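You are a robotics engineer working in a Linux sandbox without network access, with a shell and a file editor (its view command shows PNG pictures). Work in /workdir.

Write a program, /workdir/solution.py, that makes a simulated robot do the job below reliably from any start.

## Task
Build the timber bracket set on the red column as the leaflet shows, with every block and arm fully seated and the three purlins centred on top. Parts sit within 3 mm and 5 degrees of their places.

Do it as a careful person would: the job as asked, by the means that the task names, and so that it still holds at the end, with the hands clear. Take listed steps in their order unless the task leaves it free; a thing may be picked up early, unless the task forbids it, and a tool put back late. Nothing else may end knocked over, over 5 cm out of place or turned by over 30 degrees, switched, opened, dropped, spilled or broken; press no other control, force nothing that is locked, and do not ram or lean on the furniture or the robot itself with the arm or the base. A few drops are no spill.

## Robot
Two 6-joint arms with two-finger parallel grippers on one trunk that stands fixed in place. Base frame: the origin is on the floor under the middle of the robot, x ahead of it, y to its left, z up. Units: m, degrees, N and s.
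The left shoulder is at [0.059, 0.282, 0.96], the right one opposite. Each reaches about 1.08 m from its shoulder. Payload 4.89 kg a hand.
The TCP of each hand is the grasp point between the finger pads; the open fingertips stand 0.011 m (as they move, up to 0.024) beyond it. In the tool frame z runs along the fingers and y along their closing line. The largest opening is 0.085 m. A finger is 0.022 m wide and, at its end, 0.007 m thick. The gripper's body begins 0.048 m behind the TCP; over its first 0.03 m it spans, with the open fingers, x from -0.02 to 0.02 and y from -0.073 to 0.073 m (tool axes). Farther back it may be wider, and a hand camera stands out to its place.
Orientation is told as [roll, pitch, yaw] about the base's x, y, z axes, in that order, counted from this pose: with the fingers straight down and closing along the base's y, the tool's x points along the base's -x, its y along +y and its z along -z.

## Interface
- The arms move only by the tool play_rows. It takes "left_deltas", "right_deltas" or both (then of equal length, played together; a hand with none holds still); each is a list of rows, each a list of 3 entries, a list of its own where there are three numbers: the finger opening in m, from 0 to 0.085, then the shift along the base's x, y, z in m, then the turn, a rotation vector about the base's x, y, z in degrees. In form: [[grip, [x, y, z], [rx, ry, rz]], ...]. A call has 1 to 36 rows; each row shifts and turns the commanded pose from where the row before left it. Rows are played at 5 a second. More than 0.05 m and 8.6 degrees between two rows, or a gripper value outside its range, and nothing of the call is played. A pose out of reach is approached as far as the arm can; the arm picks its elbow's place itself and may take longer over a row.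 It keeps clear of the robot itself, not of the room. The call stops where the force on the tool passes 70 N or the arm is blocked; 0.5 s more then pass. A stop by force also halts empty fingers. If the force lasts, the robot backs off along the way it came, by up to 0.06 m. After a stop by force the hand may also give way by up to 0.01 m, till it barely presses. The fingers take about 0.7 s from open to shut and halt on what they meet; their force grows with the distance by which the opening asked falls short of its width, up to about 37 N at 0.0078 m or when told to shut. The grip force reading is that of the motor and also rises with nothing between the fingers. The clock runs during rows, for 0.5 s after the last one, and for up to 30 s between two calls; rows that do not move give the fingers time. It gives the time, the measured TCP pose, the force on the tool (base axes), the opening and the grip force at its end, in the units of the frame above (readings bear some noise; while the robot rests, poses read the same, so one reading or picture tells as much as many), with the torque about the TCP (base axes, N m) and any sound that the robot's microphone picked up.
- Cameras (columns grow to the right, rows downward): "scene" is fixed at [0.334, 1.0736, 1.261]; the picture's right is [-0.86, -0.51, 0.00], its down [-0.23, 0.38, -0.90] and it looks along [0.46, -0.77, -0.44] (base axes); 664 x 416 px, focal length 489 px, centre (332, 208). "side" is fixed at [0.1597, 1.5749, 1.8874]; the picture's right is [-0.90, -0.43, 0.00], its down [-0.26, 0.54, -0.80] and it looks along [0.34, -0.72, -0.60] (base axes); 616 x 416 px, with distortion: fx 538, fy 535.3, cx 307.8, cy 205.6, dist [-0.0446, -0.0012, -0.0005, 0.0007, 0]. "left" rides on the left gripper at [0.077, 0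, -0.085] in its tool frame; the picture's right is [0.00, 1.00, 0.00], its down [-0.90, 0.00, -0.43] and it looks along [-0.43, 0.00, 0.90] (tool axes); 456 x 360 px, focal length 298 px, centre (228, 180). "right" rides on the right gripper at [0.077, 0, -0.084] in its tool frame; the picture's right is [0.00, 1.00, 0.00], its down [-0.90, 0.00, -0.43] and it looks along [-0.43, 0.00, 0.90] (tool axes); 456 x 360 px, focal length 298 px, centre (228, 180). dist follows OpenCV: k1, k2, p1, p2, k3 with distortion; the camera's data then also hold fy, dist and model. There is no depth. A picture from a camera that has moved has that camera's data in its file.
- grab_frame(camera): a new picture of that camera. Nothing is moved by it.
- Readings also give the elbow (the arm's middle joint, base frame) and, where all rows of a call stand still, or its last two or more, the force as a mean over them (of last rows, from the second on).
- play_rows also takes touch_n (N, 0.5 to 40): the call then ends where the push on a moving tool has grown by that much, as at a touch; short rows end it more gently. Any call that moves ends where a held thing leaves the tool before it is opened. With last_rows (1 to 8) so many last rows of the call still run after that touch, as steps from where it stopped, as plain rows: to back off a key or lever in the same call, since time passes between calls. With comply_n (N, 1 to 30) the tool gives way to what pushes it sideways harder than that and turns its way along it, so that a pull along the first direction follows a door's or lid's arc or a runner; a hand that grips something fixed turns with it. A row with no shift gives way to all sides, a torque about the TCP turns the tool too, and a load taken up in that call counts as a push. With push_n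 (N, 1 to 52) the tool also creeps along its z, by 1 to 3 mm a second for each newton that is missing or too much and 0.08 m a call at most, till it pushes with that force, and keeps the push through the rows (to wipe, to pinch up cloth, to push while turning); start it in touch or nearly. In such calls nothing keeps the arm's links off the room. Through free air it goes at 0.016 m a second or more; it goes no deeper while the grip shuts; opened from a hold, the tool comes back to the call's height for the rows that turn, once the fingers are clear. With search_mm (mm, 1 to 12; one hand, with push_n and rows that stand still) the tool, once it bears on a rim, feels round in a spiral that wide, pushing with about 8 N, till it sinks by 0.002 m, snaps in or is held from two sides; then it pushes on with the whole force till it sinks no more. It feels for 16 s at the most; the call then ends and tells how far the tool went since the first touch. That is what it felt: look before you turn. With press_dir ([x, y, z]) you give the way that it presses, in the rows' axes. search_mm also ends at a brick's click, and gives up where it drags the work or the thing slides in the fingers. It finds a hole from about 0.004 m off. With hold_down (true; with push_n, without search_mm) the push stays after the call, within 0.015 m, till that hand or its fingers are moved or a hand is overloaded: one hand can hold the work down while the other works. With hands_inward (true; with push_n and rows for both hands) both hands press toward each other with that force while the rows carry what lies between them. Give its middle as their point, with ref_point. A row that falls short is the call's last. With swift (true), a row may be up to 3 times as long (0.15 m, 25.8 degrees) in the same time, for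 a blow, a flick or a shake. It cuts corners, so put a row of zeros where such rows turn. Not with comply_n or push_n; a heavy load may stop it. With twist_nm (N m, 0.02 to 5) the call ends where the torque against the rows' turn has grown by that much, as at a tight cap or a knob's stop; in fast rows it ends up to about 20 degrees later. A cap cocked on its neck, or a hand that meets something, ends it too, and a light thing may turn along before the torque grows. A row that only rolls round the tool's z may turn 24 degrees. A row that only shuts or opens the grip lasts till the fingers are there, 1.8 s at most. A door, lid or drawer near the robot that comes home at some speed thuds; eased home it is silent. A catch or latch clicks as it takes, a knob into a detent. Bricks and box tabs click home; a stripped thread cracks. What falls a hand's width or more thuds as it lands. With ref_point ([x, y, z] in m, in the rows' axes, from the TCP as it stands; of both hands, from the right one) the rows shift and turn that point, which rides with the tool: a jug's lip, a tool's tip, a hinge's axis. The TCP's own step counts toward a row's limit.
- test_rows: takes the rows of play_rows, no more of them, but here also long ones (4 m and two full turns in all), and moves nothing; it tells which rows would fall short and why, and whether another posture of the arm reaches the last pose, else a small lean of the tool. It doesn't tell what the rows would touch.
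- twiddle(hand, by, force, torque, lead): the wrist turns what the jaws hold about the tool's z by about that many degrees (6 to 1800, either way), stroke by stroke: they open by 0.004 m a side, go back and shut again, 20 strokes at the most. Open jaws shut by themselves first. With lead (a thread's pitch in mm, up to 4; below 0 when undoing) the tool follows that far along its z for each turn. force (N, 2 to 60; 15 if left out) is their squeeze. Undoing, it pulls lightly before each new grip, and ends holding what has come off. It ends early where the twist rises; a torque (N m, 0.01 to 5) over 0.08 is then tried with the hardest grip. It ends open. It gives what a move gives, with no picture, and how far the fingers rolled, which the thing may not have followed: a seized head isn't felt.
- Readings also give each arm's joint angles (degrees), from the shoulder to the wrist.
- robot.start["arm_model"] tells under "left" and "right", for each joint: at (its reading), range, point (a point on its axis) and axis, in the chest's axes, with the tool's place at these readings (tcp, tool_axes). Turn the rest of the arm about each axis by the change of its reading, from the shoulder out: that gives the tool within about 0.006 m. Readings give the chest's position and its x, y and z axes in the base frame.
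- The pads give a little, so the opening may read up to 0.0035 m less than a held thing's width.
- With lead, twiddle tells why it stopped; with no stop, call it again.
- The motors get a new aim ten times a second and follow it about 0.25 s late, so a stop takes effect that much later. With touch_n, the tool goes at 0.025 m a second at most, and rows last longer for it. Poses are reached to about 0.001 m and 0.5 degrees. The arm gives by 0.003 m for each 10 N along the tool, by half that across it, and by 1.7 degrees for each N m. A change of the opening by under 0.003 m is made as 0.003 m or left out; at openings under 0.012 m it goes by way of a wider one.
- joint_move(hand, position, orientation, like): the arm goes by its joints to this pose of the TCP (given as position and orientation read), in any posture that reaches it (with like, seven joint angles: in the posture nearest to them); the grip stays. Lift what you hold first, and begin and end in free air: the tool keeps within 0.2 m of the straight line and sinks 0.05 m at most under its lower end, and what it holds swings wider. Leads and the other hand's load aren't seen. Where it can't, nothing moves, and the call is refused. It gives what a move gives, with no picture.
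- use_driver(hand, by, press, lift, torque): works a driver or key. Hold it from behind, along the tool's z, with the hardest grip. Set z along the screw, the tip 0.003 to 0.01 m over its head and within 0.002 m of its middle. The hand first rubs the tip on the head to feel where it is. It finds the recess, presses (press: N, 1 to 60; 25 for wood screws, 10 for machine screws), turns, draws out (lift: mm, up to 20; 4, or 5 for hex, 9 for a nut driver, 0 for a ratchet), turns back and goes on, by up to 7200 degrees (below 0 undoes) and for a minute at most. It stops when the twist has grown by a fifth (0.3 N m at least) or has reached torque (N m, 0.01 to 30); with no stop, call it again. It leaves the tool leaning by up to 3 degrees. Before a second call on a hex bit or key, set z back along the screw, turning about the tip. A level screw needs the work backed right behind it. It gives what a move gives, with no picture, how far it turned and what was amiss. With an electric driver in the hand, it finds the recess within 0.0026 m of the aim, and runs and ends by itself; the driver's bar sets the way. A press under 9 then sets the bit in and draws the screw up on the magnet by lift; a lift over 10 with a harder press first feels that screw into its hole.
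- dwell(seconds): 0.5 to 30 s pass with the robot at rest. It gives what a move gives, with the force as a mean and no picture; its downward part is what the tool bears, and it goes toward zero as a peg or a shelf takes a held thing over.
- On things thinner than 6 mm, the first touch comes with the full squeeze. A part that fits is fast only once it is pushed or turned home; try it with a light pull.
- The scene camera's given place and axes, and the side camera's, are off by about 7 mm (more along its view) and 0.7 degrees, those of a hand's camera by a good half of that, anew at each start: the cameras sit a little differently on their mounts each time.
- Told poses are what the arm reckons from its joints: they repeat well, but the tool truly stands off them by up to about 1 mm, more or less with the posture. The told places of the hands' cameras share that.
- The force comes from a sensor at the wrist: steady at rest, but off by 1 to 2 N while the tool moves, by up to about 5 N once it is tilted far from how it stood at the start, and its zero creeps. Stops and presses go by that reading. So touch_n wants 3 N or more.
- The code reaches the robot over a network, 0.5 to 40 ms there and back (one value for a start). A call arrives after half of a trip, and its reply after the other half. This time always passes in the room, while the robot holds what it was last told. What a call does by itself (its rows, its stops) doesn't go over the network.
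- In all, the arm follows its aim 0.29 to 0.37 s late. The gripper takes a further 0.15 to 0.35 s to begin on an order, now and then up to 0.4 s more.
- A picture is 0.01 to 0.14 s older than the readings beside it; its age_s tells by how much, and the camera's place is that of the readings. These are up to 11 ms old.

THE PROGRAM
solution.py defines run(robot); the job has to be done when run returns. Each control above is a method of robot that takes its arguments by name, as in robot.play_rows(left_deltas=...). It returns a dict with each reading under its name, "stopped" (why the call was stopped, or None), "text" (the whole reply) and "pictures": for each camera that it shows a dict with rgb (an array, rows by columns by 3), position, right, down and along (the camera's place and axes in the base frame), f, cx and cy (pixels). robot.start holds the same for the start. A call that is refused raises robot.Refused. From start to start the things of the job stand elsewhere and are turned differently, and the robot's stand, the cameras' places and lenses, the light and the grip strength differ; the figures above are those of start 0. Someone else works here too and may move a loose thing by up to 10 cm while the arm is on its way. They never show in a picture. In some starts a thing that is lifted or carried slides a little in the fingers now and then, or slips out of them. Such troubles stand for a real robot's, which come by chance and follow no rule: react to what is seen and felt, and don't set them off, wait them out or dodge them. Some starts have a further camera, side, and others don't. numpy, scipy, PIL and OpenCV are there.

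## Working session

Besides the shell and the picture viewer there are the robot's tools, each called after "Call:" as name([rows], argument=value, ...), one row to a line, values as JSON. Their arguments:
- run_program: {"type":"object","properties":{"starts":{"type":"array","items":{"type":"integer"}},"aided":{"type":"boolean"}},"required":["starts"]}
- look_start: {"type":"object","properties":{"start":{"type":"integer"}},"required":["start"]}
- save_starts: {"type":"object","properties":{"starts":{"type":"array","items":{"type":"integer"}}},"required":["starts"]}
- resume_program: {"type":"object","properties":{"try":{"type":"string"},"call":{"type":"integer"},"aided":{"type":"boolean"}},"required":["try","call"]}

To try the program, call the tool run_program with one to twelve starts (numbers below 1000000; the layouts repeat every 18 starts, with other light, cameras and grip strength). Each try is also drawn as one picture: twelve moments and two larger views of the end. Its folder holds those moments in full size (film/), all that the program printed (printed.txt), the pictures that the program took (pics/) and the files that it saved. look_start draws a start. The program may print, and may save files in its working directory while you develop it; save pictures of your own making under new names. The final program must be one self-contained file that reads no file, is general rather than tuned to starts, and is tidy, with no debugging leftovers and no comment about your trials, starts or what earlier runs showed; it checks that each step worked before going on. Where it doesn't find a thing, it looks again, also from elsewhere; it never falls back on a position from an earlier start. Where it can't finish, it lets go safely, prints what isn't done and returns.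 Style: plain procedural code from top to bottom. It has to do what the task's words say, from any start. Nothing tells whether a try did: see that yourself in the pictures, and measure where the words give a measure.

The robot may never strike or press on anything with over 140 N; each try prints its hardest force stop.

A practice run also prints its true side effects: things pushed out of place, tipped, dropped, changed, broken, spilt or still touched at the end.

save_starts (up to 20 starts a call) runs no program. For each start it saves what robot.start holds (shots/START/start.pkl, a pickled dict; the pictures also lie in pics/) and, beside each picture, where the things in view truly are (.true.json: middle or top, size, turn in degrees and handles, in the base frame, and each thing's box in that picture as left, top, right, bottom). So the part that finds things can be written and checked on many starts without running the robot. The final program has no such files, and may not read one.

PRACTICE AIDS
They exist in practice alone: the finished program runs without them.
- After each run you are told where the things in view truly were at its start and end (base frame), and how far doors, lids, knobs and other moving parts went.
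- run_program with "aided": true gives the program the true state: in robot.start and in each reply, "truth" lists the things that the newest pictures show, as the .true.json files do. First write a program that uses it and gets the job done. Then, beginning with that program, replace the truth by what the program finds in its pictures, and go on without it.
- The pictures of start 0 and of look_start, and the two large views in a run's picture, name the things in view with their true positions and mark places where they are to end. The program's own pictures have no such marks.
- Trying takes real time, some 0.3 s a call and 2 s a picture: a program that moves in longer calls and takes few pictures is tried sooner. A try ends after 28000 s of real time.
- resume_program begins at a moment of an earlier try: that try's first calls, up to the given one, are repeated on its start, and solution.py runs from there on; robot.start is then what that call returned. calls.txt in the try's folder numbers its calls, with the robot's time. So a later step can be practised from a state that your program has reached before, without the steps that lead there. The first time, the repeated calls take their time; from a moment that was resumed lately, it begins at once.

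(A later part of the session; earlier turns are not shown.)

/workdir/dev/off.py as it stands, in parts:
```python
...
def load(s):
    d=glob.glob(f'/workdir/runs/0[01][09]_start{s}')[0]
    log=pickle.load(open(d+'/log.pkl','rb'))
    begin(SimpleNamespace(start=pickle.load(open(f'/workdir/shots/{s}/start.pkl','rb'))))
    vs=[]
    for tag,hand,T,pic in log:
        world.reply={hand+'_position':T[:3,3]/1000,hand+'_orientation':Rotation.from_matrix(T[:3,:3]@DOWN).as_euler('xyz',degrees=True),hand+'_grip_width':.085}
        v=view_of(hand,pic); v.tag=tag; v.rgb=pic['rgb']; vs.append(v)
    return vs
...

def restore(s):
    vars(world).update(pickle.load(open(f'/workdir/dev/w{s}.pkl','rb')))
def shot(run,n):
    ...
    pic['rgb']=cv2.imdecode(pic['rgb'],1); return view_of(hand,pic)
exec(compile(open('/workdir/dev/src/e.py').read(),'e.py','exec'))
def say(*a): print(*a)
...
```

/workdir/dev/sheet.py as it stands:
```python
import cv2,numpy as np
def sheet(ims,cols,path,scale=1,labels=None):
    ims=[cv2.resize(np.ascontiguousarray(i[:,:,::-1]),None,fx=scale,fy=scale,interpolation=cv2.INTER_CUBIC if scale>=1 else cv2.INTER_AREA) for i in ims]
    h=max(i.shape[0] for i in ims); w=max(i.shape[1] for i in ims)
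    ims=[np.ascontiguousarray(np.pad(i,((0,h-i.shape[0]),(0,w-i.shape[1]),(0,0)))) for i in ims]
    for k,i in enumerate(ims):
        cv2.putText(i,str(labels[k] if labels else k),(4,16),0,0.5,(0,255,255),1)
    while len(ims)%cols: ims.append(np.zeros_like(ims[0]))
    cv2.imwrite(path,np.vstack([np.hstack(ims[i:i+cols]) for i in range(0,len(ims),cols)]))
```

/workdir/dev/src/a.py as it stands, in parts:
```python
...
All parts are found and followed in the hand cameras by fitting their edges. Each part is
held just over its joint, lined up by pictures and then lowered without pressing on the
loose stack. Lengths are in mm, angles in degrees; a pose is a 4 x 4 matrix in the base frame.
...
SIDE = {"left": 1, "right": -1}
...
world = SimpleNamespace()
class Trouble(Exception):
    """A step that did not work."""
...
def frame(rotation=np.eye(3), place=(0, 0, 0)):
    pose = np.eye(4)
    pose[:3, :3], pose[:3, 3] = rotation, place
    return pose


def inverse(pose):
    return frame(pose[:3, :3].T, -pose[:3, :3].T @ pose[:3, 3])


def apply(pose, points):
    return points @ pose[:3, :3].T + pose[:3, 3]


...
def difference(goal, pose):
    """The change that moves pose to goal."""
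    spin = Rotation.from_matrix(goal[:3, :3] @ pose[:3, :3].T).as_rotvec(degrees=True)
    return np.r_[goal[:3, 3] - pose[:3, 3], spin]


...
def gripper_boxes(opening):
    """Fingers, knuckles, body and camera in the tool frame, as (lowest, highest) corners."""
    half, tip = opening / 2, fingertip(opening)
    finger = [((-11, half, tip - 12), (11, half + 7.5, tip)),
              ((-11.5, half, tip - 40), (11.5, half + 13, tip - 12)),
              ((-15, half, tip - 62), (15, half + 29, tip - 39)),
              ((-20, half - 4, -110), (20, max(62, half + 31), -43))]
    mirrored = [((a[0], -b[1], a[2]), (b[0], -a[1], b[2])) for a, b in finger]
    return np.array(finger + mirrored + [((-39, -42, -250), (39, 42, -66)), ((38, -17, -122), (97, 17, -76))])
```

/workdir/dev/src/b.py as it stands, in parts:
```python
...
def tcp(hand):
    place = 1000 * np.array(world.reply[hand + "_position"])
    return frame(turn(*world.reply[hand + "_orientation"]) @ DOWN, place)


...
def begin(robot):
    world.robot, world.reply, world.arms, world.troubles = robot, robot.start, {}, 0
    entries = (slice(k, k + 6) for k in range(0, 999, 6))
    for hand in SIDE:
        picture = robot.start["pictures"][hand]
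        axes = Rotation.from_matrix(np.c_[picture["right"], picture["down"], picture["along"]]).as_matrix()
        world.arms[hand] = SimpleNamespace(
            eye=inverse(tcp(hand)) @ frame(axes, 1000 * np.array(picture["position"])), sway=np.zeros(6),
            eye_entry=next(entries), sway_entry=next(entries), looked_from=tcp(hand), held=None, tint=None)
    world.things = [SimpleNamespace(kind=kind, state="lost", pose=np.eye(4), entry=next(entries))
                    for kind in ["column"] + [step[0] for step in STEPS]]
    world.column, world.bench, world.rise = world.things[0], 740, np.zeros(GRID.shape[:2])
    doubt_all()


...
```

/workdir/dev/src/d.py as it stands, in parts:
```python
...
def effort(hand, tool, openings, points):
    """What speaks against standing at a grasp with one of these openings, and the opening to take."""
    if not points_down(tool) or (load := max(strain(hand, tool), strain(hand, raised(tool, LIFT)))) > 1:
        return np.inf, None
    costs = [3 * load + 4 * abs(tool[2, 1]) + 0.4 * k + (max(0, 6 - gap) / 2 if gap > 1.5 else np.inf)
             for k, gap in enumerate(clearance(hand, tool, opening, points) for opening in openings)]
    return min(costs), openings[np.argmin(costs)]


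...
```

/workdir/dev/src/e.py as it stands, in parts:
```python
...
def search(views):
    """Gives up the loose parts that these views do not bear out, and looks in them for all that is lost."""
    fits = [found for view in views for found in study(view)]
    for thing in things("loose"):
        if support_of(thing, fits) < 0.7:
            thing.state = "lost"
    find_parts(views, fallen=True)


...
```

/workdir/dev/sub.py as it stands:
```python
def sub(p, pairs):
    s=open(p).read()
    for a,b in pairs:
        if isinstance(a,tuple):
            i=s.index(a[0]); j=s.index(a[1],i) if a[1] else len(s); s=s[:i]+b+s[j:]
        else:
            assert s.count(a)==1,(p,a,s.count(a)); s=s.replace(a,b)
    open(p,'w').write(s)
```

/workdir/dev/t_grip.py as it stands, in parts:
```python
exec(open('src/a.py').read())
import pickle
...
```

View /workdir/dev/a.png

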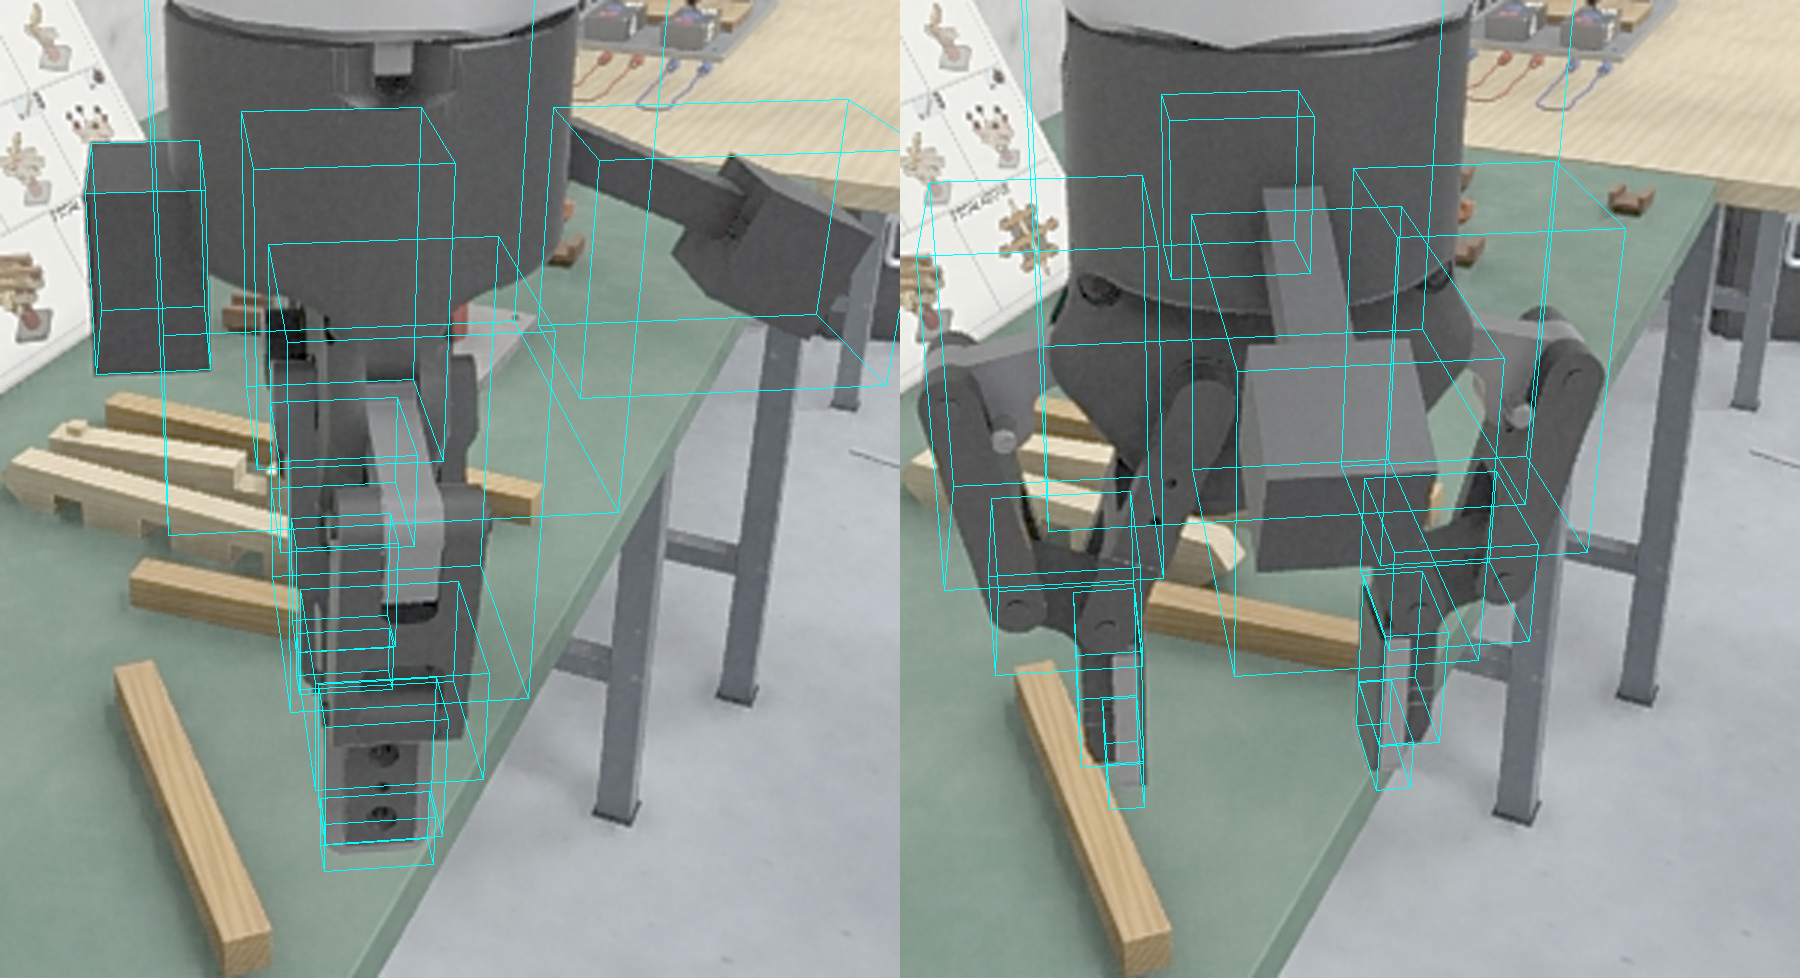

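```bash
cd /workdir/dev; export OMP_NUM_THREADS=1 OPENBLAS_NUM_THREADS=1; ls ../shots | tr '\n' ' '; cat > x11.py <<'E'
from off import *
outs=[]
for s in range(18):
    try: st=pickle.load(open(f'/workdir/shots/{s}/start.pkl','rb'))
    except Exception: continue
    world.reply=st; p=st['pictures']['scene']
    cam=frame(np.c_[p['right'],p['down'],p['along']],1000*np.array(p['position']))
    for hand in SIDE:
        T=tcp(hand); q=apply(inverse(cam)@T,np.array([0,0,-80.])); u=(p['f']*q[:2]/q[2]+[p['cx'],p['cy']]).astype(int)
        r=int(p['f']*120/q[2]); im=np.pad(np.clip((p['rgb']/255.)**0.5*255,0,255).astype(np.uint8),((400,400),(400,400),(0,0)))
        c=im[400+u[1]-r:400+u[1]+r,400+u[0]-r:400+u[0]+r]
        c=cv2.resize(c,(260,260),interpolation=cv2.INTER_CUBIC) if c.size else np.zeros((260,260,3),np.uint8)
        cv2.putText(c,f'{s}{hand[0]}',(4,16),0,.6,(255,255,0),2); outs.append(c)
while len(outs)%6: outs.append(outs[0]*0)
cv2.imwrite('a.png',np.vstack([np.hstack(outs[k:k+6]) for k in range(0,len(outs),6)])[...,::-1])
E
python3 x11.py
```

```text
0 1 10 11 12 13 14 15 16 17 2 3 4 5 6 7 8 9 
```

View /workdir/dev/a.png

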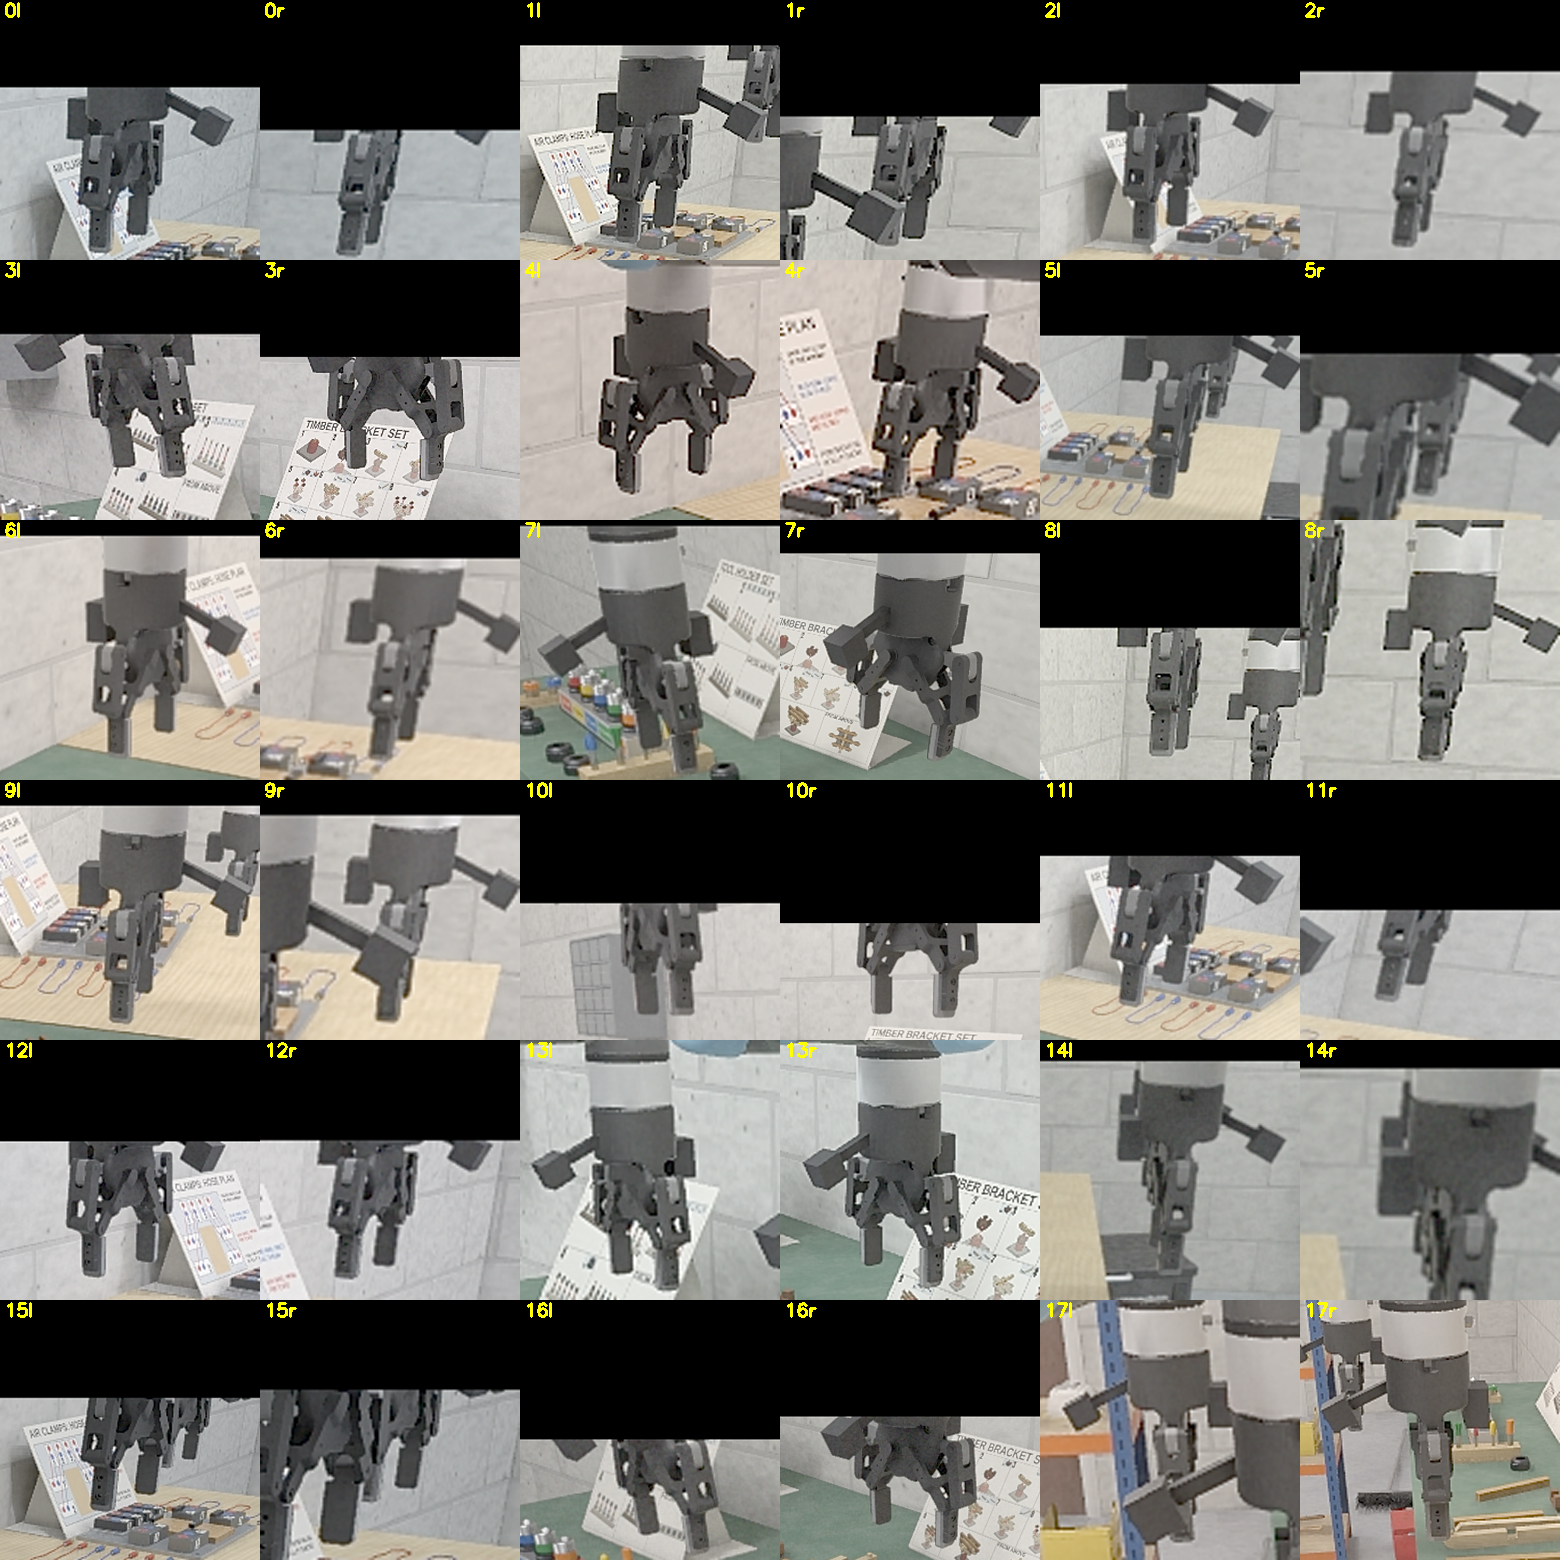

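```bash
cd /workdir/dev; export OMP_NUM_THREADS=1 OPENBLAS_NUM_THREADS=1; cp -r src src_v4; cat > /tmp/e1.py <<'E'
from sub import sub
sub('src/a.py',[('''    return np.array(finger + mirrored + [((-39, -42, -250), (39, 42, -66)), ((38, -17, -122), (97, 17, -76))])''',
'''    body = [((-39, -42, -250), (39, 42, -66)), ((-52, -16, -122), (-38, 16, -78)), ((38, -17, -122), (97, 17, -76))]
    return np.array(finger + mirrored + body)'''),
('Fingers, knuckles, body and camera in','Fingers, knuckles, body, rear casing and camera in')])
sub('src/b.py',[('world.robot, world.reply, world.arms, world.troubles = robot, robot.start, {}, 0','world.robot, world.reply, world.arms, world.troubles, world.misses = robot, robot.start, {}, 0, []')])
sub('src/d.py',[('''    costs = [3 * load + 4 * abs(tool[2, 1]) + 0.4 * k + (max(0, 6 - gap) / 2 if gap > 1.5 else np.inf)
''','''    misses = sum(np.abs(difference(tool, missed)).max() < 15 for missed in world.misses)
    costs = [3 * load + 4 * abs(tool[2, 1]) + 3 * misses + 0.4 * k + (max(0, 6 - gap) / 2 if gap > 1.5 else np.inf)
''')])
sub('src/e.py',[('''        thing.state = "lost"
        raise Trouble(f"the fingers missed a {thing.kind}")''','''        thing.state = "lost"
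        world.misses.append(thing.pose @ tool)
        raise Trouble(f"the fingers missed a {thing.kind}")''')])
sub('off.py',[("def restore(s):\n","world.misses=[]\ndef restore(s):\n")])
E
PYTHONPATH=. python3 /tmp/e1.py; (python3 fake.py "range(0,16,2)" > /tmp/fake0.txt 2>&1 &) ; for r in 020_start0 020_start9 020_start5; do echo == $r; grep -E "DROP|SEARCH|STRAY|TROUBLE|PICK (move_aside|set_upright)|pass_over|INSPECT" ../runs/$r/dev.txt | cut -c1-190 | head -60; done
```

```text
== 020_start0
[47 90] PICK move_aside bearing block [932.9  105.47 739.21] left t-12 o0 h10 c2.6 open 50
[70 144] SEARCH 25 bearing block loose [659.7   20.06 739.15] [0. 0. 1.] was [660.    20.   739.21]
[146 266] DROP pile crossing arm [ 888.11 -318.73  819.58]
[149 272] TROUBLE a crossing arm slipped out of the fingers
[158 284] STRAY crossing arm True 20s
[158 284] SEARCH 56 crossing arm loose [ 907.25 -308.99  749.27] [-0.  1.  0.] was [ 888.33 -319.16  819.19]
[158 284] SEARCH 56 bearing block loose [ 875.52 -294.86  739.22] [0. 0. 1.] was [ 888.07 -320.75  739.21]
[167 325] INSPECT []
[167 325] PICK set_upright crossing arm [ 907.25 -308.99  749.27] right t90 o-33 h15 c3.9 open 46
[176 349] look 65 pass_over sway [-0.04  0.02 -0.11 -0.1  -0.   -0.01]
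[177 356] play left pass_over 26 [662.5  56.5 988.8] err 0.7 F [2.83 1.07 0.41] w 40.0 
[178 357] play left pass_over 1 [662.1   7.6 937.7] err 0.6 F [3.22 0.67 0.48] w 40.0 
[179 360] play left pass_over 1 [662.5 -12.8 916.8] err 0.3 F [3.01 0.79 0.86] w 40.0 
[181 363] play right pass_over 1 [724.5 -43.8 891.7] err 0.1 F [ 0.38 -0.94 -0.35] w 46.0 
[182 366] play right pass_over 1 [ 724.4 -112.4  964.5] err 0.3 F [ 0.04 -0.32 -0.6 ] w 46.0 
[200 406] SEARCH 67 crossing arm loose [1020.23  139.59  739.2 ] [0. 0. 1.] was [1020.    140.    739.27]
[200 406] PICK move_aside crossing arm [1020.23  139.59  739.2 ] left t30 o33 h17 c8.9 open 36
[225 475] SEARCH 73 crossing arm loose [ 899.52 -100.18  739.24] [0. 0. 1.] was [ 900.  -100.   739.2]
[227 480] TROUBLE a crossing arm is not where it was
[236 493] STRAY crossing arm True 18s
[236 493] SEARCH 78 crossing arm loose [ 991.32 -108.5   739.15] [-0.    0.02  1.  ] was [ 899.52 -100.18  739.25]
[245 532] INSPECT []
[245 532] PICK move_aside crossing arm [ 991.15 -108.78  739.56] left t42 o60 h25 c13.8 open 85
[269 586] SEARCH 88 crossing arm loose [900.02 -99.11 739.26] [0. 0. 1.] was [ 900.   -100.    739.28]
[339 708] DROP side bearing block [810.   -40.   862.97]
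[342 714] TROUBLE a bearing block slipped out of the fingers
[352 735] SEARCH 116 bearing block loose [ 780.91 -110.58  762.3 ] [ 0.  0. -1.] was [809.68 -41.27 863.21]
[361 756] INSPECT []
[361 756] PICK move_aside bearing block [ 781.03 -110.55  762.28] right t-180 o0 h11 c10.5 open 50
[385 811] SEARCH 126 bearing block loose [ 753.09 -119.    756.29] [0. 1. 0.] was [ 752.98 -118.89  756.28]
[385 811] PICK move_aside bearing block [ 753.09 -119.    756.29] right t0 o0 h15 c10.4 open 50
[407 858] SEARCH 132 bearing block loose [810.6  -39.33 739.38] [0. 0. 1.] was [810.   -40.   739.29]
[491 986] PICK move_aside short arm [980.64  14.65 739.41] right t30 o24 h17 c6.1 open 36
[515 1037] SEARCH 168 short arm loose [720.72 -10.06 739.41] [0. 0. 1.] was [720.   -10.   739.41]
[567 1114] DROP pile short arm [ 671.05 -107.34  869.13]
[570 1120] TROUBLE a short arm slipped out of the fingers
[579 1134] STRAY short arm True 36s
[579 1134] SEARCH 191 short arm loose [ 731.24 -329.12  851.23] [-0.15 -0.49 -0.86] was [ 671.4  -108.44  868.82]
[579 1134] SEARCH 191 bearing block loose [ 637.05 -178.24  739.4 ] [0. 0. 1.] was [ 673.57 -119.49  739.41]
[579 1134] SEARCH 191 bearing block loose [ 679.12 -201.77  739.4 ] [-0.  0.  1.] was [ 677.66 -198.13  739.41]
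[588 1184] INSPECT []
[588 1184] PICK set_upright short arm [ 731.24 -329.12  851.23] right t162 o0 h14 c2.2 open 36
[591 1194] TROUBLE a short arm is not where it was
[600 1208] STRAY short arm False 56s
[600 1208] SEARCH 200 short arm lost [ 731.24 -329.12  851.21] [-0.15 -0.49 -0.86] was [ 731.24 -329.12  851.21]
[609 1258] STRAY short arm False 56s
[609 1258] SEARCH 204 short arm lost [ 731.24 -329.12  851.19] [-0.15 -0.49 -0.86] was [ 731.24 -329.12  851.21]
[639 1337] STRAY short arm False 85s
[639 1337] SEARCH 208 short arm lost [ 731.24 -329.12  851.18] [-0.15 -0.49 -0.86] was [ 731.24 -329.12  851.19]
[639 1337] TROUBLE not found: short arm
[647 1377] STRAY short arm False 57s
[647 1377] SEARCH 222 short arm lost [ 731.24 -329.12  851.18] [-0.15 -0.49 -0.86] was [ 731.24 -329.12  851.18]
[656 1427] STRAY short arm False 55s
[656 1427] SEARCH 226 short arm lost [ 731.24 -329.12  851.2 ] [-0.15 -0.49 -0.86] was [ 731.24 -329.12  851.18]
[686 1506] STRAY short arm False 83s
[686 1506] SEARCH 230 short arm lost [ 731.24 -329.12  851.19] [-0.15 -0.49 -0.86] was [ 731.24 -329.12  851.2 ]
[686 1506] TROUBLE not found: short arm
[694 1546] STRAY short arm False 56s
[694 1546] SEARCH 244 short arm lost [ 731.24 -329.12  851.19] [-0.15 -0.49 -0.86] was [ 731.24 -329.12  851.19]
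[703 1596] STRAY short arm False 53s
== 020_start9
[54 117] DROP pile cap block [ 598.27 -150.21  862.6 ]
[57 123] TROUBLE a cap block slipped out of the fingers
[67 141] STRAY cap block False 78s
[67 141] SEARCH 24 cap block lost [ 598.75 -149.96  861.95] [ 0. -0.  1.] was [ 598.75 -149.96  861.94]
[67 141] SEARCH 24 bearing block loose [ 648.3  -136.03  739.66] [0. 0. 1.] was [ 608.41 -146.1   739.65]
[76 191] STRAY cap block False 70s
[76 191] SEARCH 28 cap block lost [ 598.75 -149.96  862.2 ] [ 0. -0.  1.] was [ 598.75 -149.96  861.95]
[106 270] STRAY cap block False 105s
[106 270] SEARCH 32 cap block lost [ 598.75 -149.96  862.23] [ 0. -0.  1.] was [ 598.75 -149.96  862.2 ]
[106 270] TROUBLE not found: cap block
[114 311] STRAY cap block False 66s
[114 311] SEARCH 46 cap block lost [ 598.75 -149.96  862.22] [ 0. -0.  1.] was [ 598.75 -149.96  862.23]
[123 361] STRAY cap block False 73s
[123 361] SEARCH 50 cap block lost [ 598.75 -149.96  862.25] [ 0. -0.  1.] was [ 598.75 -149.96  862.22]
[153 441] STRAY cap block False 110s
[153 441] SEARCH 54 cap block lost [ 598.75 -149.96  862.28] [ 0. -0.  1.] was [ 598.75 -149.96  862.25]
[153 441] TROUBLE not found: cap block
[161 481] STRAY cap block False 74s
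[161 481] SEARCH 68 cap block lost [ 598.75 -149.96  862.28] [ 0. -0.  1.] was [ 598.75 -149.96  862.28]
[170 531] STRAY cap block False 74s
[170 531] SEARCH 72 cap block lost [ 598.75 -149.96  862.37] [ 0. -0.  1.] was [ 598.75 -149.96  862.28]
[200 610] STRAY cap block True 76s
[200 610] SEARCH 76 cap block loose [802.74 856.39 908.31] [ 0.41  0.9  -0.17] was [ 598.75 -149.96  862.37]
[200 610] PICK move_aside cap block [802.74 856.39 908.31] left t90 o4 h19 c2.2 open 85
[203 649] TROUBLE a cap block is not where it was
[212 665] STRAY cap block False 78s
[212 665] SEARCH 91 cap block lost [802.74 856.39 908.3 ] [ 0.41  0.9  -0.17] was [802.74 856.39 908.31]
[220 711] STRAY cap block False 72s
[220 711] SEARCH 95 cap block lost [802.74 856.39 908.39] [ 0.41  0.9  -0.17] was [802.74 856.39 908.3 ]
[250 790] STRAY cap block False 110s
[250 790] SEARCH 99 cap block lost [802.74 856.39 908.4 ] [ 0.41  0.9  -0.17] was [802.74 856.39 908.39]
[250 790] TROUBLE not found: cap block
[259 839] STRAY cap block False 76s
[259 839] SEARCH 113 cap block lost [802.74 856.39 908.4 ] [ 0.41  0.9  -0.17] was [802.74 856.39 908.4 ]
[267 885] STRAY cap block False 74s
[267 885] SEARCH 117 cap block lost [802.74 856.39 908.48] [ 0.41  0.9  -0.17] was [802.74 856.39 908.4 ]
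[297 965] STRAY cap block False 110s
[297 965] SEARCH 121 cap block lost [802.74 856.39 908.49] [ 0.41  0.9  -0.17] was [802.74 856.39 908.48]
[297 965] TROUBLE not found: cap block
[306 1013] STRAY cap block False 76s
[306 1013] SEARCH 135 cap block lost [802.74 856.39 908.49] [ 0.41  0.9  -0.17] was [802.74 856.39 908.49]
[314 1058] STRAY cap block False 74s
[314 1058] SEARCH 139 cap block lost [802.74 856.39 908.48] [ 0.41  0.9  -0.17] was [802.74 856.39 908.49]
[344 1138] STRAY cap block True 105s
[344 1138] SEARCH 143 cap block loose [747.82 843.67 915.26] [ 0.3   0.92 -0.25] was [802.74 856.39 908.48]
[344 1138] PICK move_aside cap block [747.82 843.67 915.26] left t-72 o7 h15 c1.4 open 72
[347 1178] TROUBLE a cap block is not where it was
[357 1196] STRAY cap block False 76s
[357 1196] SEARCH 158 cap block lost [747.82 843.67 915.25] [ 0.3   0.92 -0.25] was [747.82 843.67 915.26]
[365 1242] STRAY cap block False 71s
[365 1242] SEARCH 162 cap block lost [747.82 843.67 915.26] [ 0.3   0.92 -0.25] was [747.82 843.67 915.25]
[395 1322] STRAY cap block False 106s
[395 1322] SEARCH 166 cap block lost [747.82 843.67 915.27] [ 0.3   0.92 -0.25] was [747.82 843.67 915.26]
[395 1322] TROUBLE not found: cap block
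[404 1370] STRAY cap block False 75s
[404 1370] SEARCH 180 cap block lost [747.82 843.67 915.27] [ 0.3   0.92 -0.25] was [747.82 843.67 915.27]
[412 1416] STRAY cap block False 67s
[412 1416] SEARCH 184 cap block lost [747.82 843.67 915.28] [ 0.3   0.92 -0.25] was [747.82 843.67 915.27]
[442 1495] STRAY cap block False 106s
[442 1495] SEARCH 188 cap block lost [747.82 843.67 915.29] [ 0.3   0.92 -0.25] was [747.82 843.67 915.28]
== 020_start5
[196 327] DROP plate bearing block [760.25 138.83 891.81]
[199 333] TROUBLE a bearing block slipped out of the fingers
[209 351] SEARCH 79 bearing block loose [682.98 222.08 739.6 ] [0. 0. 1.] was [760.14 139.16 891.76]
[217 367] INSPECT []
[295 492] DROP plate cross slotted block [779.32  86.48 943.28]
[298 498] TROUBLE a cross slotted block slipped out of the fingers
[307 509] SEARCH 115 cross slotted block loose [672.65 -43.26 739.45] [0. 0. 1.] was [779.28  87.26 944.96]
[316 530] INSPECT []
[441 717] PICK move_aside long arm [877.04 194.17 739.5 ] left t24 o60 h16 c4.5 open 36
[465 780] SEARCH 175 long arm loose [660.41 -11.46 739.52] [0. 0. 1.] was [660.  -10.  739.5]
[474 808] DROP side long arm [900.   740.   850.51]
[678 1122] DROP side bearing block [ 690.   -250.    839.09]
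[681 1128] TROUBLE a bearing block slipped out of the fingers
[691 1147] SEARCH 256 bearing block loose [ 800.77 -220.91  750.59] [0.   0.88 0.47] was [ 689.52 -251.41  838.96]
[700 1169] INSPECT []
[700 1169] PICK move_aside bearing block [ 800.93 -221.05  750.49] right t0 o0 h15 c8.4 open 50
[723 1218] SEARCH 266 bearing block loose [689.71 -71.55 739.49] [0. 0. 1.] was [690.   -70.   739.45]
[782 1327] DROP plate short purlin [759.55 108.95 966.04]
[785 1333] TROUBLE a short purlin slipped out of the fingers
[794 1349] STRAY short purlin True 7s
[794 1349] SEARCH 288 short purlin loose [767.   115.49 898.18] [-0.   -0.01  1.  ] was [758.7  108.66 963.91]
[802 1372] INSPECT []
[802 1372] PICK move_aside short purlin [759.36 109.02 897.5 ] left t18 o0 h11 c1.3 open 36
[825 1419] SEARCH 298 short purlin loose [659.82 -11.59 739.42] [0. 0. 1.] was [660.   -10.   739.43]
[868 1489] DROP plate short purlin [772.54 145.38 936.21]
[871 1495] TROUBLE a short purlin slipped out of the fingers
[881 1512] STRAY short purlin True 7s
[881 1512] SEARCH 317 short purlin loose [781.73 131.57 898.64] [-0.   -0.01  1.  ] was [772.95 145.38 936.6 ]
[889 1536] INSPECT []
[889 1536] PICK move_aside short purlin [781.17 131.55 897.76] left t18 o14 h11 c2.2 open 36
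[912 1578] SEARCH 327 short purlin loose [660.06 229.62 739.4 ] [0. 0. 1.] was [660.   230.   739.39]
[1010 1714] TROUBLE the long purlin could not be lined up
[1027 1747] SEARCH 375 long purlin loose [659.5   -9.71 739.4 ] [0. 0. 1.] was [660.   -10.   739.41]
[1036 1768] INSPECT []
[1072 1825] INSPECT []
```

```bash
cd /workdir/dev; for r in 020_start0 020_start9; do echo == $r; grep -A1 -E "STRAY.*True" ../runs/$r/dev.txt | grep SEARCH | cut -c1-150 ; done; sed -n '/DROP side long arm/,+22p' ../runs/020_start5/dev.txt | cut -c1-170; grep -B42 "could not be lined up" ../runs/020_start5/dev.txt | cut -c1-190
```

```text
== 020_start0
[158 284] SEARCH 56 crossing arm loose [ 907.25 -308.99  749.27] [-0.  1.  0.] was [ 888.33 -319.16  819.19]
[236 493] SEARCH 78 crossing arm loose [ 991.32 -108.5   739.15] [-0.    0.02  1.  ] was [ 899.52 -100.18  739.25]
[579 1134] SEARCH 191 short arm loose [ 731.24 -329.12  851.23] [-0.15 -0.49 -0.86] was [ 671.4  -108.44  868.82]
[797 1935] SEARCH 292 short arm loose [803.02 369.12 785.99] [ 0.31  0.51 -0.8 ] was [ 731.24 -329.12  851.21]
[825 2055] SEARCH 305 short arm loose [779.6  361.45 797.62] [ 0.33  0.43 -0.84] was [802.95 369.51 784.72]
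[852 2170] SEARCH 318 short arm loose [868.49 352.09 778.97] [ 0.01  0.52 -0.86] was [781.35 359.2  803.11]
[978 2637] SEARCH 375 short arm loose [787.94 351.25 810.72] [-0.08  0.65 -0.76] was [869.51 356.62 779.52]
[1040 2829] SEARCH 395 short arm loose [666.4  242.49 802.52] [ 0.29 -0.49 -0.82] was [787.92 357.82 810.63]
[1057 2890] SEARCH 400 short arm loose [723.45  45.07 786.75] [ 0.12 -0.12 -0.99] was [671.28 244.29 802.94]
[1077 2946] SEARCH 409 short arm loose [662.37 342.01 730.12] [ 0.04 -0.06  1.  ] was [722.07  44.57 784.86]
[1148 3164] SEARCH 428 short arm loose [721.32 248.3  770.01] [-0.02 -0.01 -1.  ] was [720.   350.   739.39]
[1229 3420] SEARCH 457 short arm loose [723.17  14.71 810.65] [-0.13  0.1  -0.99] was [780.   -40.   739.41]
[1247 3486] SEARCH 472 short arm loose [ 784.68 -137.34  745.26] [-0.    0.15  0.99] was [719.25   8.   809.33]
[1318 3704] SEARCH 490 short arm loose [894.9  183.93 890.16] [ 0.09 -0.02 -1.  ] was [840.   -40.   739.42]
== 020_start9
[200 610] SEARCH 76 cap block loose [802.74 856.39 908.31] [ 0.41  0.9  -0.17] was [ 598.75 -149.96  862.37]
[344 1138] SEARCH 143 cap block loose [747.82 843.67 915.26] [ 0.3   0.92 -0.25] was [802.74 856.39 908.48]
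[474 808] DROP side long arm [900.   740.   850.51]
[475 810] play left drop 1 [874.3 750.3 860.4] err 0.3 F [-1.48  1.5  -3.87] w 45.0 
[476 812] play left drop 1 [873.5 750.  861.1] err 0.8 F [-1.59  1.09 -3.18] w 20.1 
[478 822] play left bring 34 [820.5 117.  938.8] err 0.6 F [ 0.2   0.55 -0.77] w 20.1 
[479 822] look 180 insert sway [ 0.07  0.08 -0.   -0.02  0.06  0.02]
[479 822]      long arm  held  sup 0.93 size 161 surp  13.8 [ 0.07  0.9  -1.84  0.39  0.06 -0.18]
[479 822]      bearing b loose sup 0.70 size  17 surp   0.6 [ 0.31  0.04 -0.02  0.   -0.    0.78]
[479 822]    held [-0.72  0.72 -0.05] -0.0 off seat [ 0.62  0.55 40.83  0.12  0.19 -0.2 ] sag 0.07
[480 824] play left line_up 1 [819.6 116.6 910.1] err 0.2 F [ 0.42  0.27 -0.95] w 20.1 
[481 826] play left line_up 3 [819.4 116.6 910.1] err 0.4 F [ 0.51  0.   -1.09] w 20.1 
[482 826] look 181 line_up sway [ 0.17 -0.21 -0.17 -0.05  0.04 -0.  ]
[482 826]      long arm  held  sup 0.96 size 165 surp   4.0 [ 0.   -0.04 -0.53 -0.35  0.09 -0.01]
[482 826]    held [-0.76  0.93  0.08] 0.1 off seat [-0.14 -0.28 11.78 -0.23 -0.16 -0.01] sag 0.07
[483 828] play left line_up 3 [819.5 116.7 910.8] err 0.4 F [ 0.55  0.21 -0.9 ] w 20.1 
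[484 828] look 182 line_up sway [-0.02  0.12 -0.15 -0.05  0.01  0.03]
[484 828]      long arm  held  sup 0.97 size 165 surp   3.3 [-0.01 -0.08 -0.37 -0.36  0.08 -0.02]
[484 828]    held [-0.78  1.05  0.18] 0.2 off seat [-0.34  0.4  12.33  0.17  0.04  0.06] sag 0.08
[485 830] play left line_up 3 [819.9 116.3 910.2] err 0.3 F [ 0.63  0.67 -0.52] w 20.1 
[486 830] look 183 line_up sway [ 0.09  0.13 -0.15 -0.08  0.03  0.02]
[486 830]      long arm  held  sup 0.96 size 166 surp   1.5 [-0.02 -0.03 -0.27 -0.22  0.08 -0.01]
[486 830]    held [-0.79  1.11  0.23] 0.2 off seat [ 0.26 -0.23 11.73 -0.31 -0.1  -0.09] sag 0.08
[487 832] play left line_up 3 [820.  116.3 910.4] err 0.3 F [ 0.65  0.42 -0.5 ] w 20.1 
[488 832] look 184 line_up sway [ 0.12  0.25 -0.02 -0.07  0.05  0.  ]
[990 1694]    held [-0.93  3.37 -0.27] -0.3 off seat [-0.07 -0.13 11.38 -0.07  0.    0.21] sag 0.13
[991 1696] play left line_up 3 [819.6 117.4 956.5] err 0.4 F [ 0.75  0.34 -0.58] w 20.1 
[992 1696] look 364 line_up sway [ 0.87 -0.03  0.47 -0.06  0.22  0.  ]
[992 1696]      long purl held  sup 0.97 size 148 surp   4.2 [-0.03 -0.01 -0.58 -0.56 -0.01  0.04]
[992 1696]    held [-0.95  3.47 -0.17] -0.2 off seat [ 0.3   0.04 12.46 -0.08  0.01 -0.06] sag 0.13
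[993 1698] play left line_up 3 [819.1 117.  956. ] err 0.3 F [ 0.41  0.37 -0.19] w 20.1 
[994 1698] look 365 line_up sway [ 0.88  0.    0.52 -0.07  0.24  0.03]
[994 1698]      bearing b built sup 0.73 size  34 surp   0.9 [ 0.12  0.03 -0.11 -0.01  0.14  0.1 ]
[994 1698]      long purl held  sup 0.97 size 127 surp   4.0 [-0.04 -0.02 -0.72 -0.54 -0.01  0.04]
[994 1698]    held [-0.9   3.59 -0.1 ] -0.1 off seat [-0.32 -0.48 11.93 -0.26  0.23  0.01] sag 0.13
[995 1700] play left line_up 3 [819.2 117.9 956.2] err 0.7 F [ 0.66  0.32 -0.65] w 20.1 
[996 1700] look 366 line_up sway [ 0.86 -0.03  0.54 -0.06  0.26  0.03]
[996 1700]      long purl held  sup 0.97 size 148 surp   3.0 [-0.02 -0.01 -0.47 -0.44 -0.01  0.03]
[996 1700]    held [-0.84  3.68 -0.04] -0.0 off seat [ 0.09  0.42 12.05 -0.12 -0.31  0.1 ] sag 0.12
[997 1702] play left line_up 3 [819.3 117.4 956.2] err 0.2 F [ 0.47  0.08 -0.27] w 20.1 
[998 1702] look 367 line_up sway [ 0.87 -0.03  0.57 -0.03  0.25  0.03]
[998 1702]      long purl held  sup 0.97 size 148 surp   1.8 [-0.02 -0.01 -0.37 -0.33 -0.01  0.03]
[998 1702]    held [-0.8   3.74 -0.01] -0.0 off seat [ 0.01 -0.18 12.05 -0.22 -0.02  0.  ] sag 0.12
[999 1704] play left line_up 3 [819.5 117.3 956.4] err 0.2 F [ 1.01  0.49 -0.49] w 20.1 
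[1000 1704] look 368 line_up sway [ 0.88 -0.1   0.6  -0.05  0.23  0.05]
[1000 1704]      long purl held  sup 0.96 size 148 surp   1.4 [-0.02 -0.01 -0.34 -0.29 -0.01  0.03]
[1000 1704]    held [-0.76  3.79  0.02] 0.0 off seat [ 0.18 -0.29 12.22 -0.07  0.06  0.09] sag 0.12
[1001 1706] play left line_up 3 [819.5 117.3 956.1] err 0.2 F [ 0.52  0.03 -0.29] w 20.1 
[1002 1706] look 369 line_up sway [ 0.83 -0.04  0.36 -0.04  0.25  0.01]
[1002 1706]      long purl held  sup 0.96 size 147 surp   1.4 [-0.01 -0.01 -0.34 -0.28 -0.01  0.03]
[1002 1706]    held [-0.73  3.84  0.05] 0.1 off seat [ 0.12 -0.22 11.63  0.01  0.08  0.15] sag 0.12
[1003 1708] play left line_up 3 [819.2 117.5 956.5] err 0.3 F [ 0.61  0.07 -0.33] w 20.1 
[1004 1708] look 370 line_up sway [ 0.9   0.1   0.61 -0.06  0.23  0.02]
[1004 1708]      long purl held  sup 0.96 size 139 surp   1.7 [-0.03 -0.   -0.38 -0.17 -0.01  0.03]
[1004 1708]    held [-0.69  3.88  0.07] 0.1 off seat [-0.06  0.11 12.23  0.07 -0.13 -0.29] sag 0.12
[1005 1710] play left line_up 3 [820.  117.4 956.7] err 0.7 F [0.77 0.29 0.13] w 20.1 
[1006 1710] look 371 line_up sway [ 0.7   0.12  0.47 -0.05  0.24  0.04]
[1006 1710]      long purl held  sup 0.96 size 147 surp   1.0 [-0.01 -0.   -0.32 -0.26 -0.    0.02]
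[1006 1710]    held [-0.68  3.92  0.09] 0.1 off seat [ 0.35 -0.09 12.29 -0.13  0.26  0.02] sag 0.12
[1007 1712] play left line_up 3 [819.3 117.6 956.5] err 0.4 F [ 0.71 -0.06  0.27] w 20.1 
[1008 1712] look 372 line_up sway [ 0.73  0.06  0.35 -0.04  0.25  0.03]
[1008 1712]      long purl held  sup 0.97 size 132 surp   1.3 [-0.02 -0.01 -0.45 -0.24 -0.01  0.02]
[1008 1712]    held [-0.62  3.98  0.1 ] 0.1 off seat [-0.26 -0.02 11.93 -0.15  0.18  0.13] sag 0.12
[1009 1714] play left line_up 3 [819.2 117.6 956.6] err 0.2 F [ 0.39  0.22 -0.38] w 20.1 
[1010 1714] look 373 line_up sway [ 0.73  0.02  0.34 -0.06  0.25  0.02]
[1010 1714]      long purl held  sup 0.96 size 147 surp   1.2 [-0.   -0.   -0.36 -0.31 -0.    0.02]
[1010 1714]    held [-0.61  4.01  0.13] 0.1 off seat [-0.2   0.03 11.97  0.02 -0.1   0.12] sag 0.12
[1010 1714] TROUBLE the long purlin could not be lined up
```

```bash
cd /workdir/dev; cat > st1.py <<'E'
import re,sys,glob,collections,numpy as np
att=collections.defaultdict(list); dz=collections.defaultdict(list)
for d in sorted(sum([glob.glob(f'/workdir/runs/{r}_*') for r in sys.argv[1:]],[])):
    kind=None;n=0;z=None
    for l in open(d+'/dev.txt'):
        m=re.search(r"STEP \d+ \('([a-z ]+)'",l)
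        if m: kind=m.group(1); n=0
        if ' look ' in l and 'line_up' in l: n+=1
        m=re.search(r'   held \[(.*?)\]',l)
        if m: z=float(m.group(1).split()[1])
        if re.search(r'play \w+ lower',l) and n: att[kind].append(n); dz[kind].append(z); n=0
for k in att: print('%-20s'%k,'n',len(att[k]),'mean %.1f'%np.mean(att[k]),'max',sorted(att[k])[-4:],' dz',np.percentile(dz[k],[0,10,50,90,100]).round(1))
E
python3 st1.py 018 015; cat /tmp/fake0.txt | cut -c1-600
```

```text
cap block            n 20 mean 6.0 max [9, 9, 11, 12]  dz [-0.6 -0.3  0.   0.6  4.5]
short arm            n 58 mean 6.5 max [12, 13, 13, 17]  dz [-0.9 -0.3  0.1  0.6  3.7]
crossing arm         n 26 mean 7.7 max [10, 13, 13, 18]  dz [-0.6 -0.4  0.2  1.   5.7]
bearing block        n 174 mean 5.9 max [14, 14, 15, 16]  dz [-5.5 -0.2  0.6  1.5  6.7]
cross slotted block  n 75 mean 6.4 max [13, 15, 15, 15]  dz [-12.1  -0.8   0.    0.4   1.3]
long arm             n 19 mean 7.9 max [12, 13, 13, 15]  dz [-0.9 -0.6  0.2  3.1  4.4]
beam                 n 26 mean 10.9 max [16, 16, 18, 19]  dz [-0.8 -0.3  1.3  9.3 12.7]
short purlin         n 39 mean 7.3 max [11, 11, 17, 18]  dz [0.1 0.4 0.9 1.9 3. ]
long purlin          n 20 mean 10.8 max [14, 16, 17, 24]  dz [-0.4  0.2  1.2  1.9  2.9]
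```

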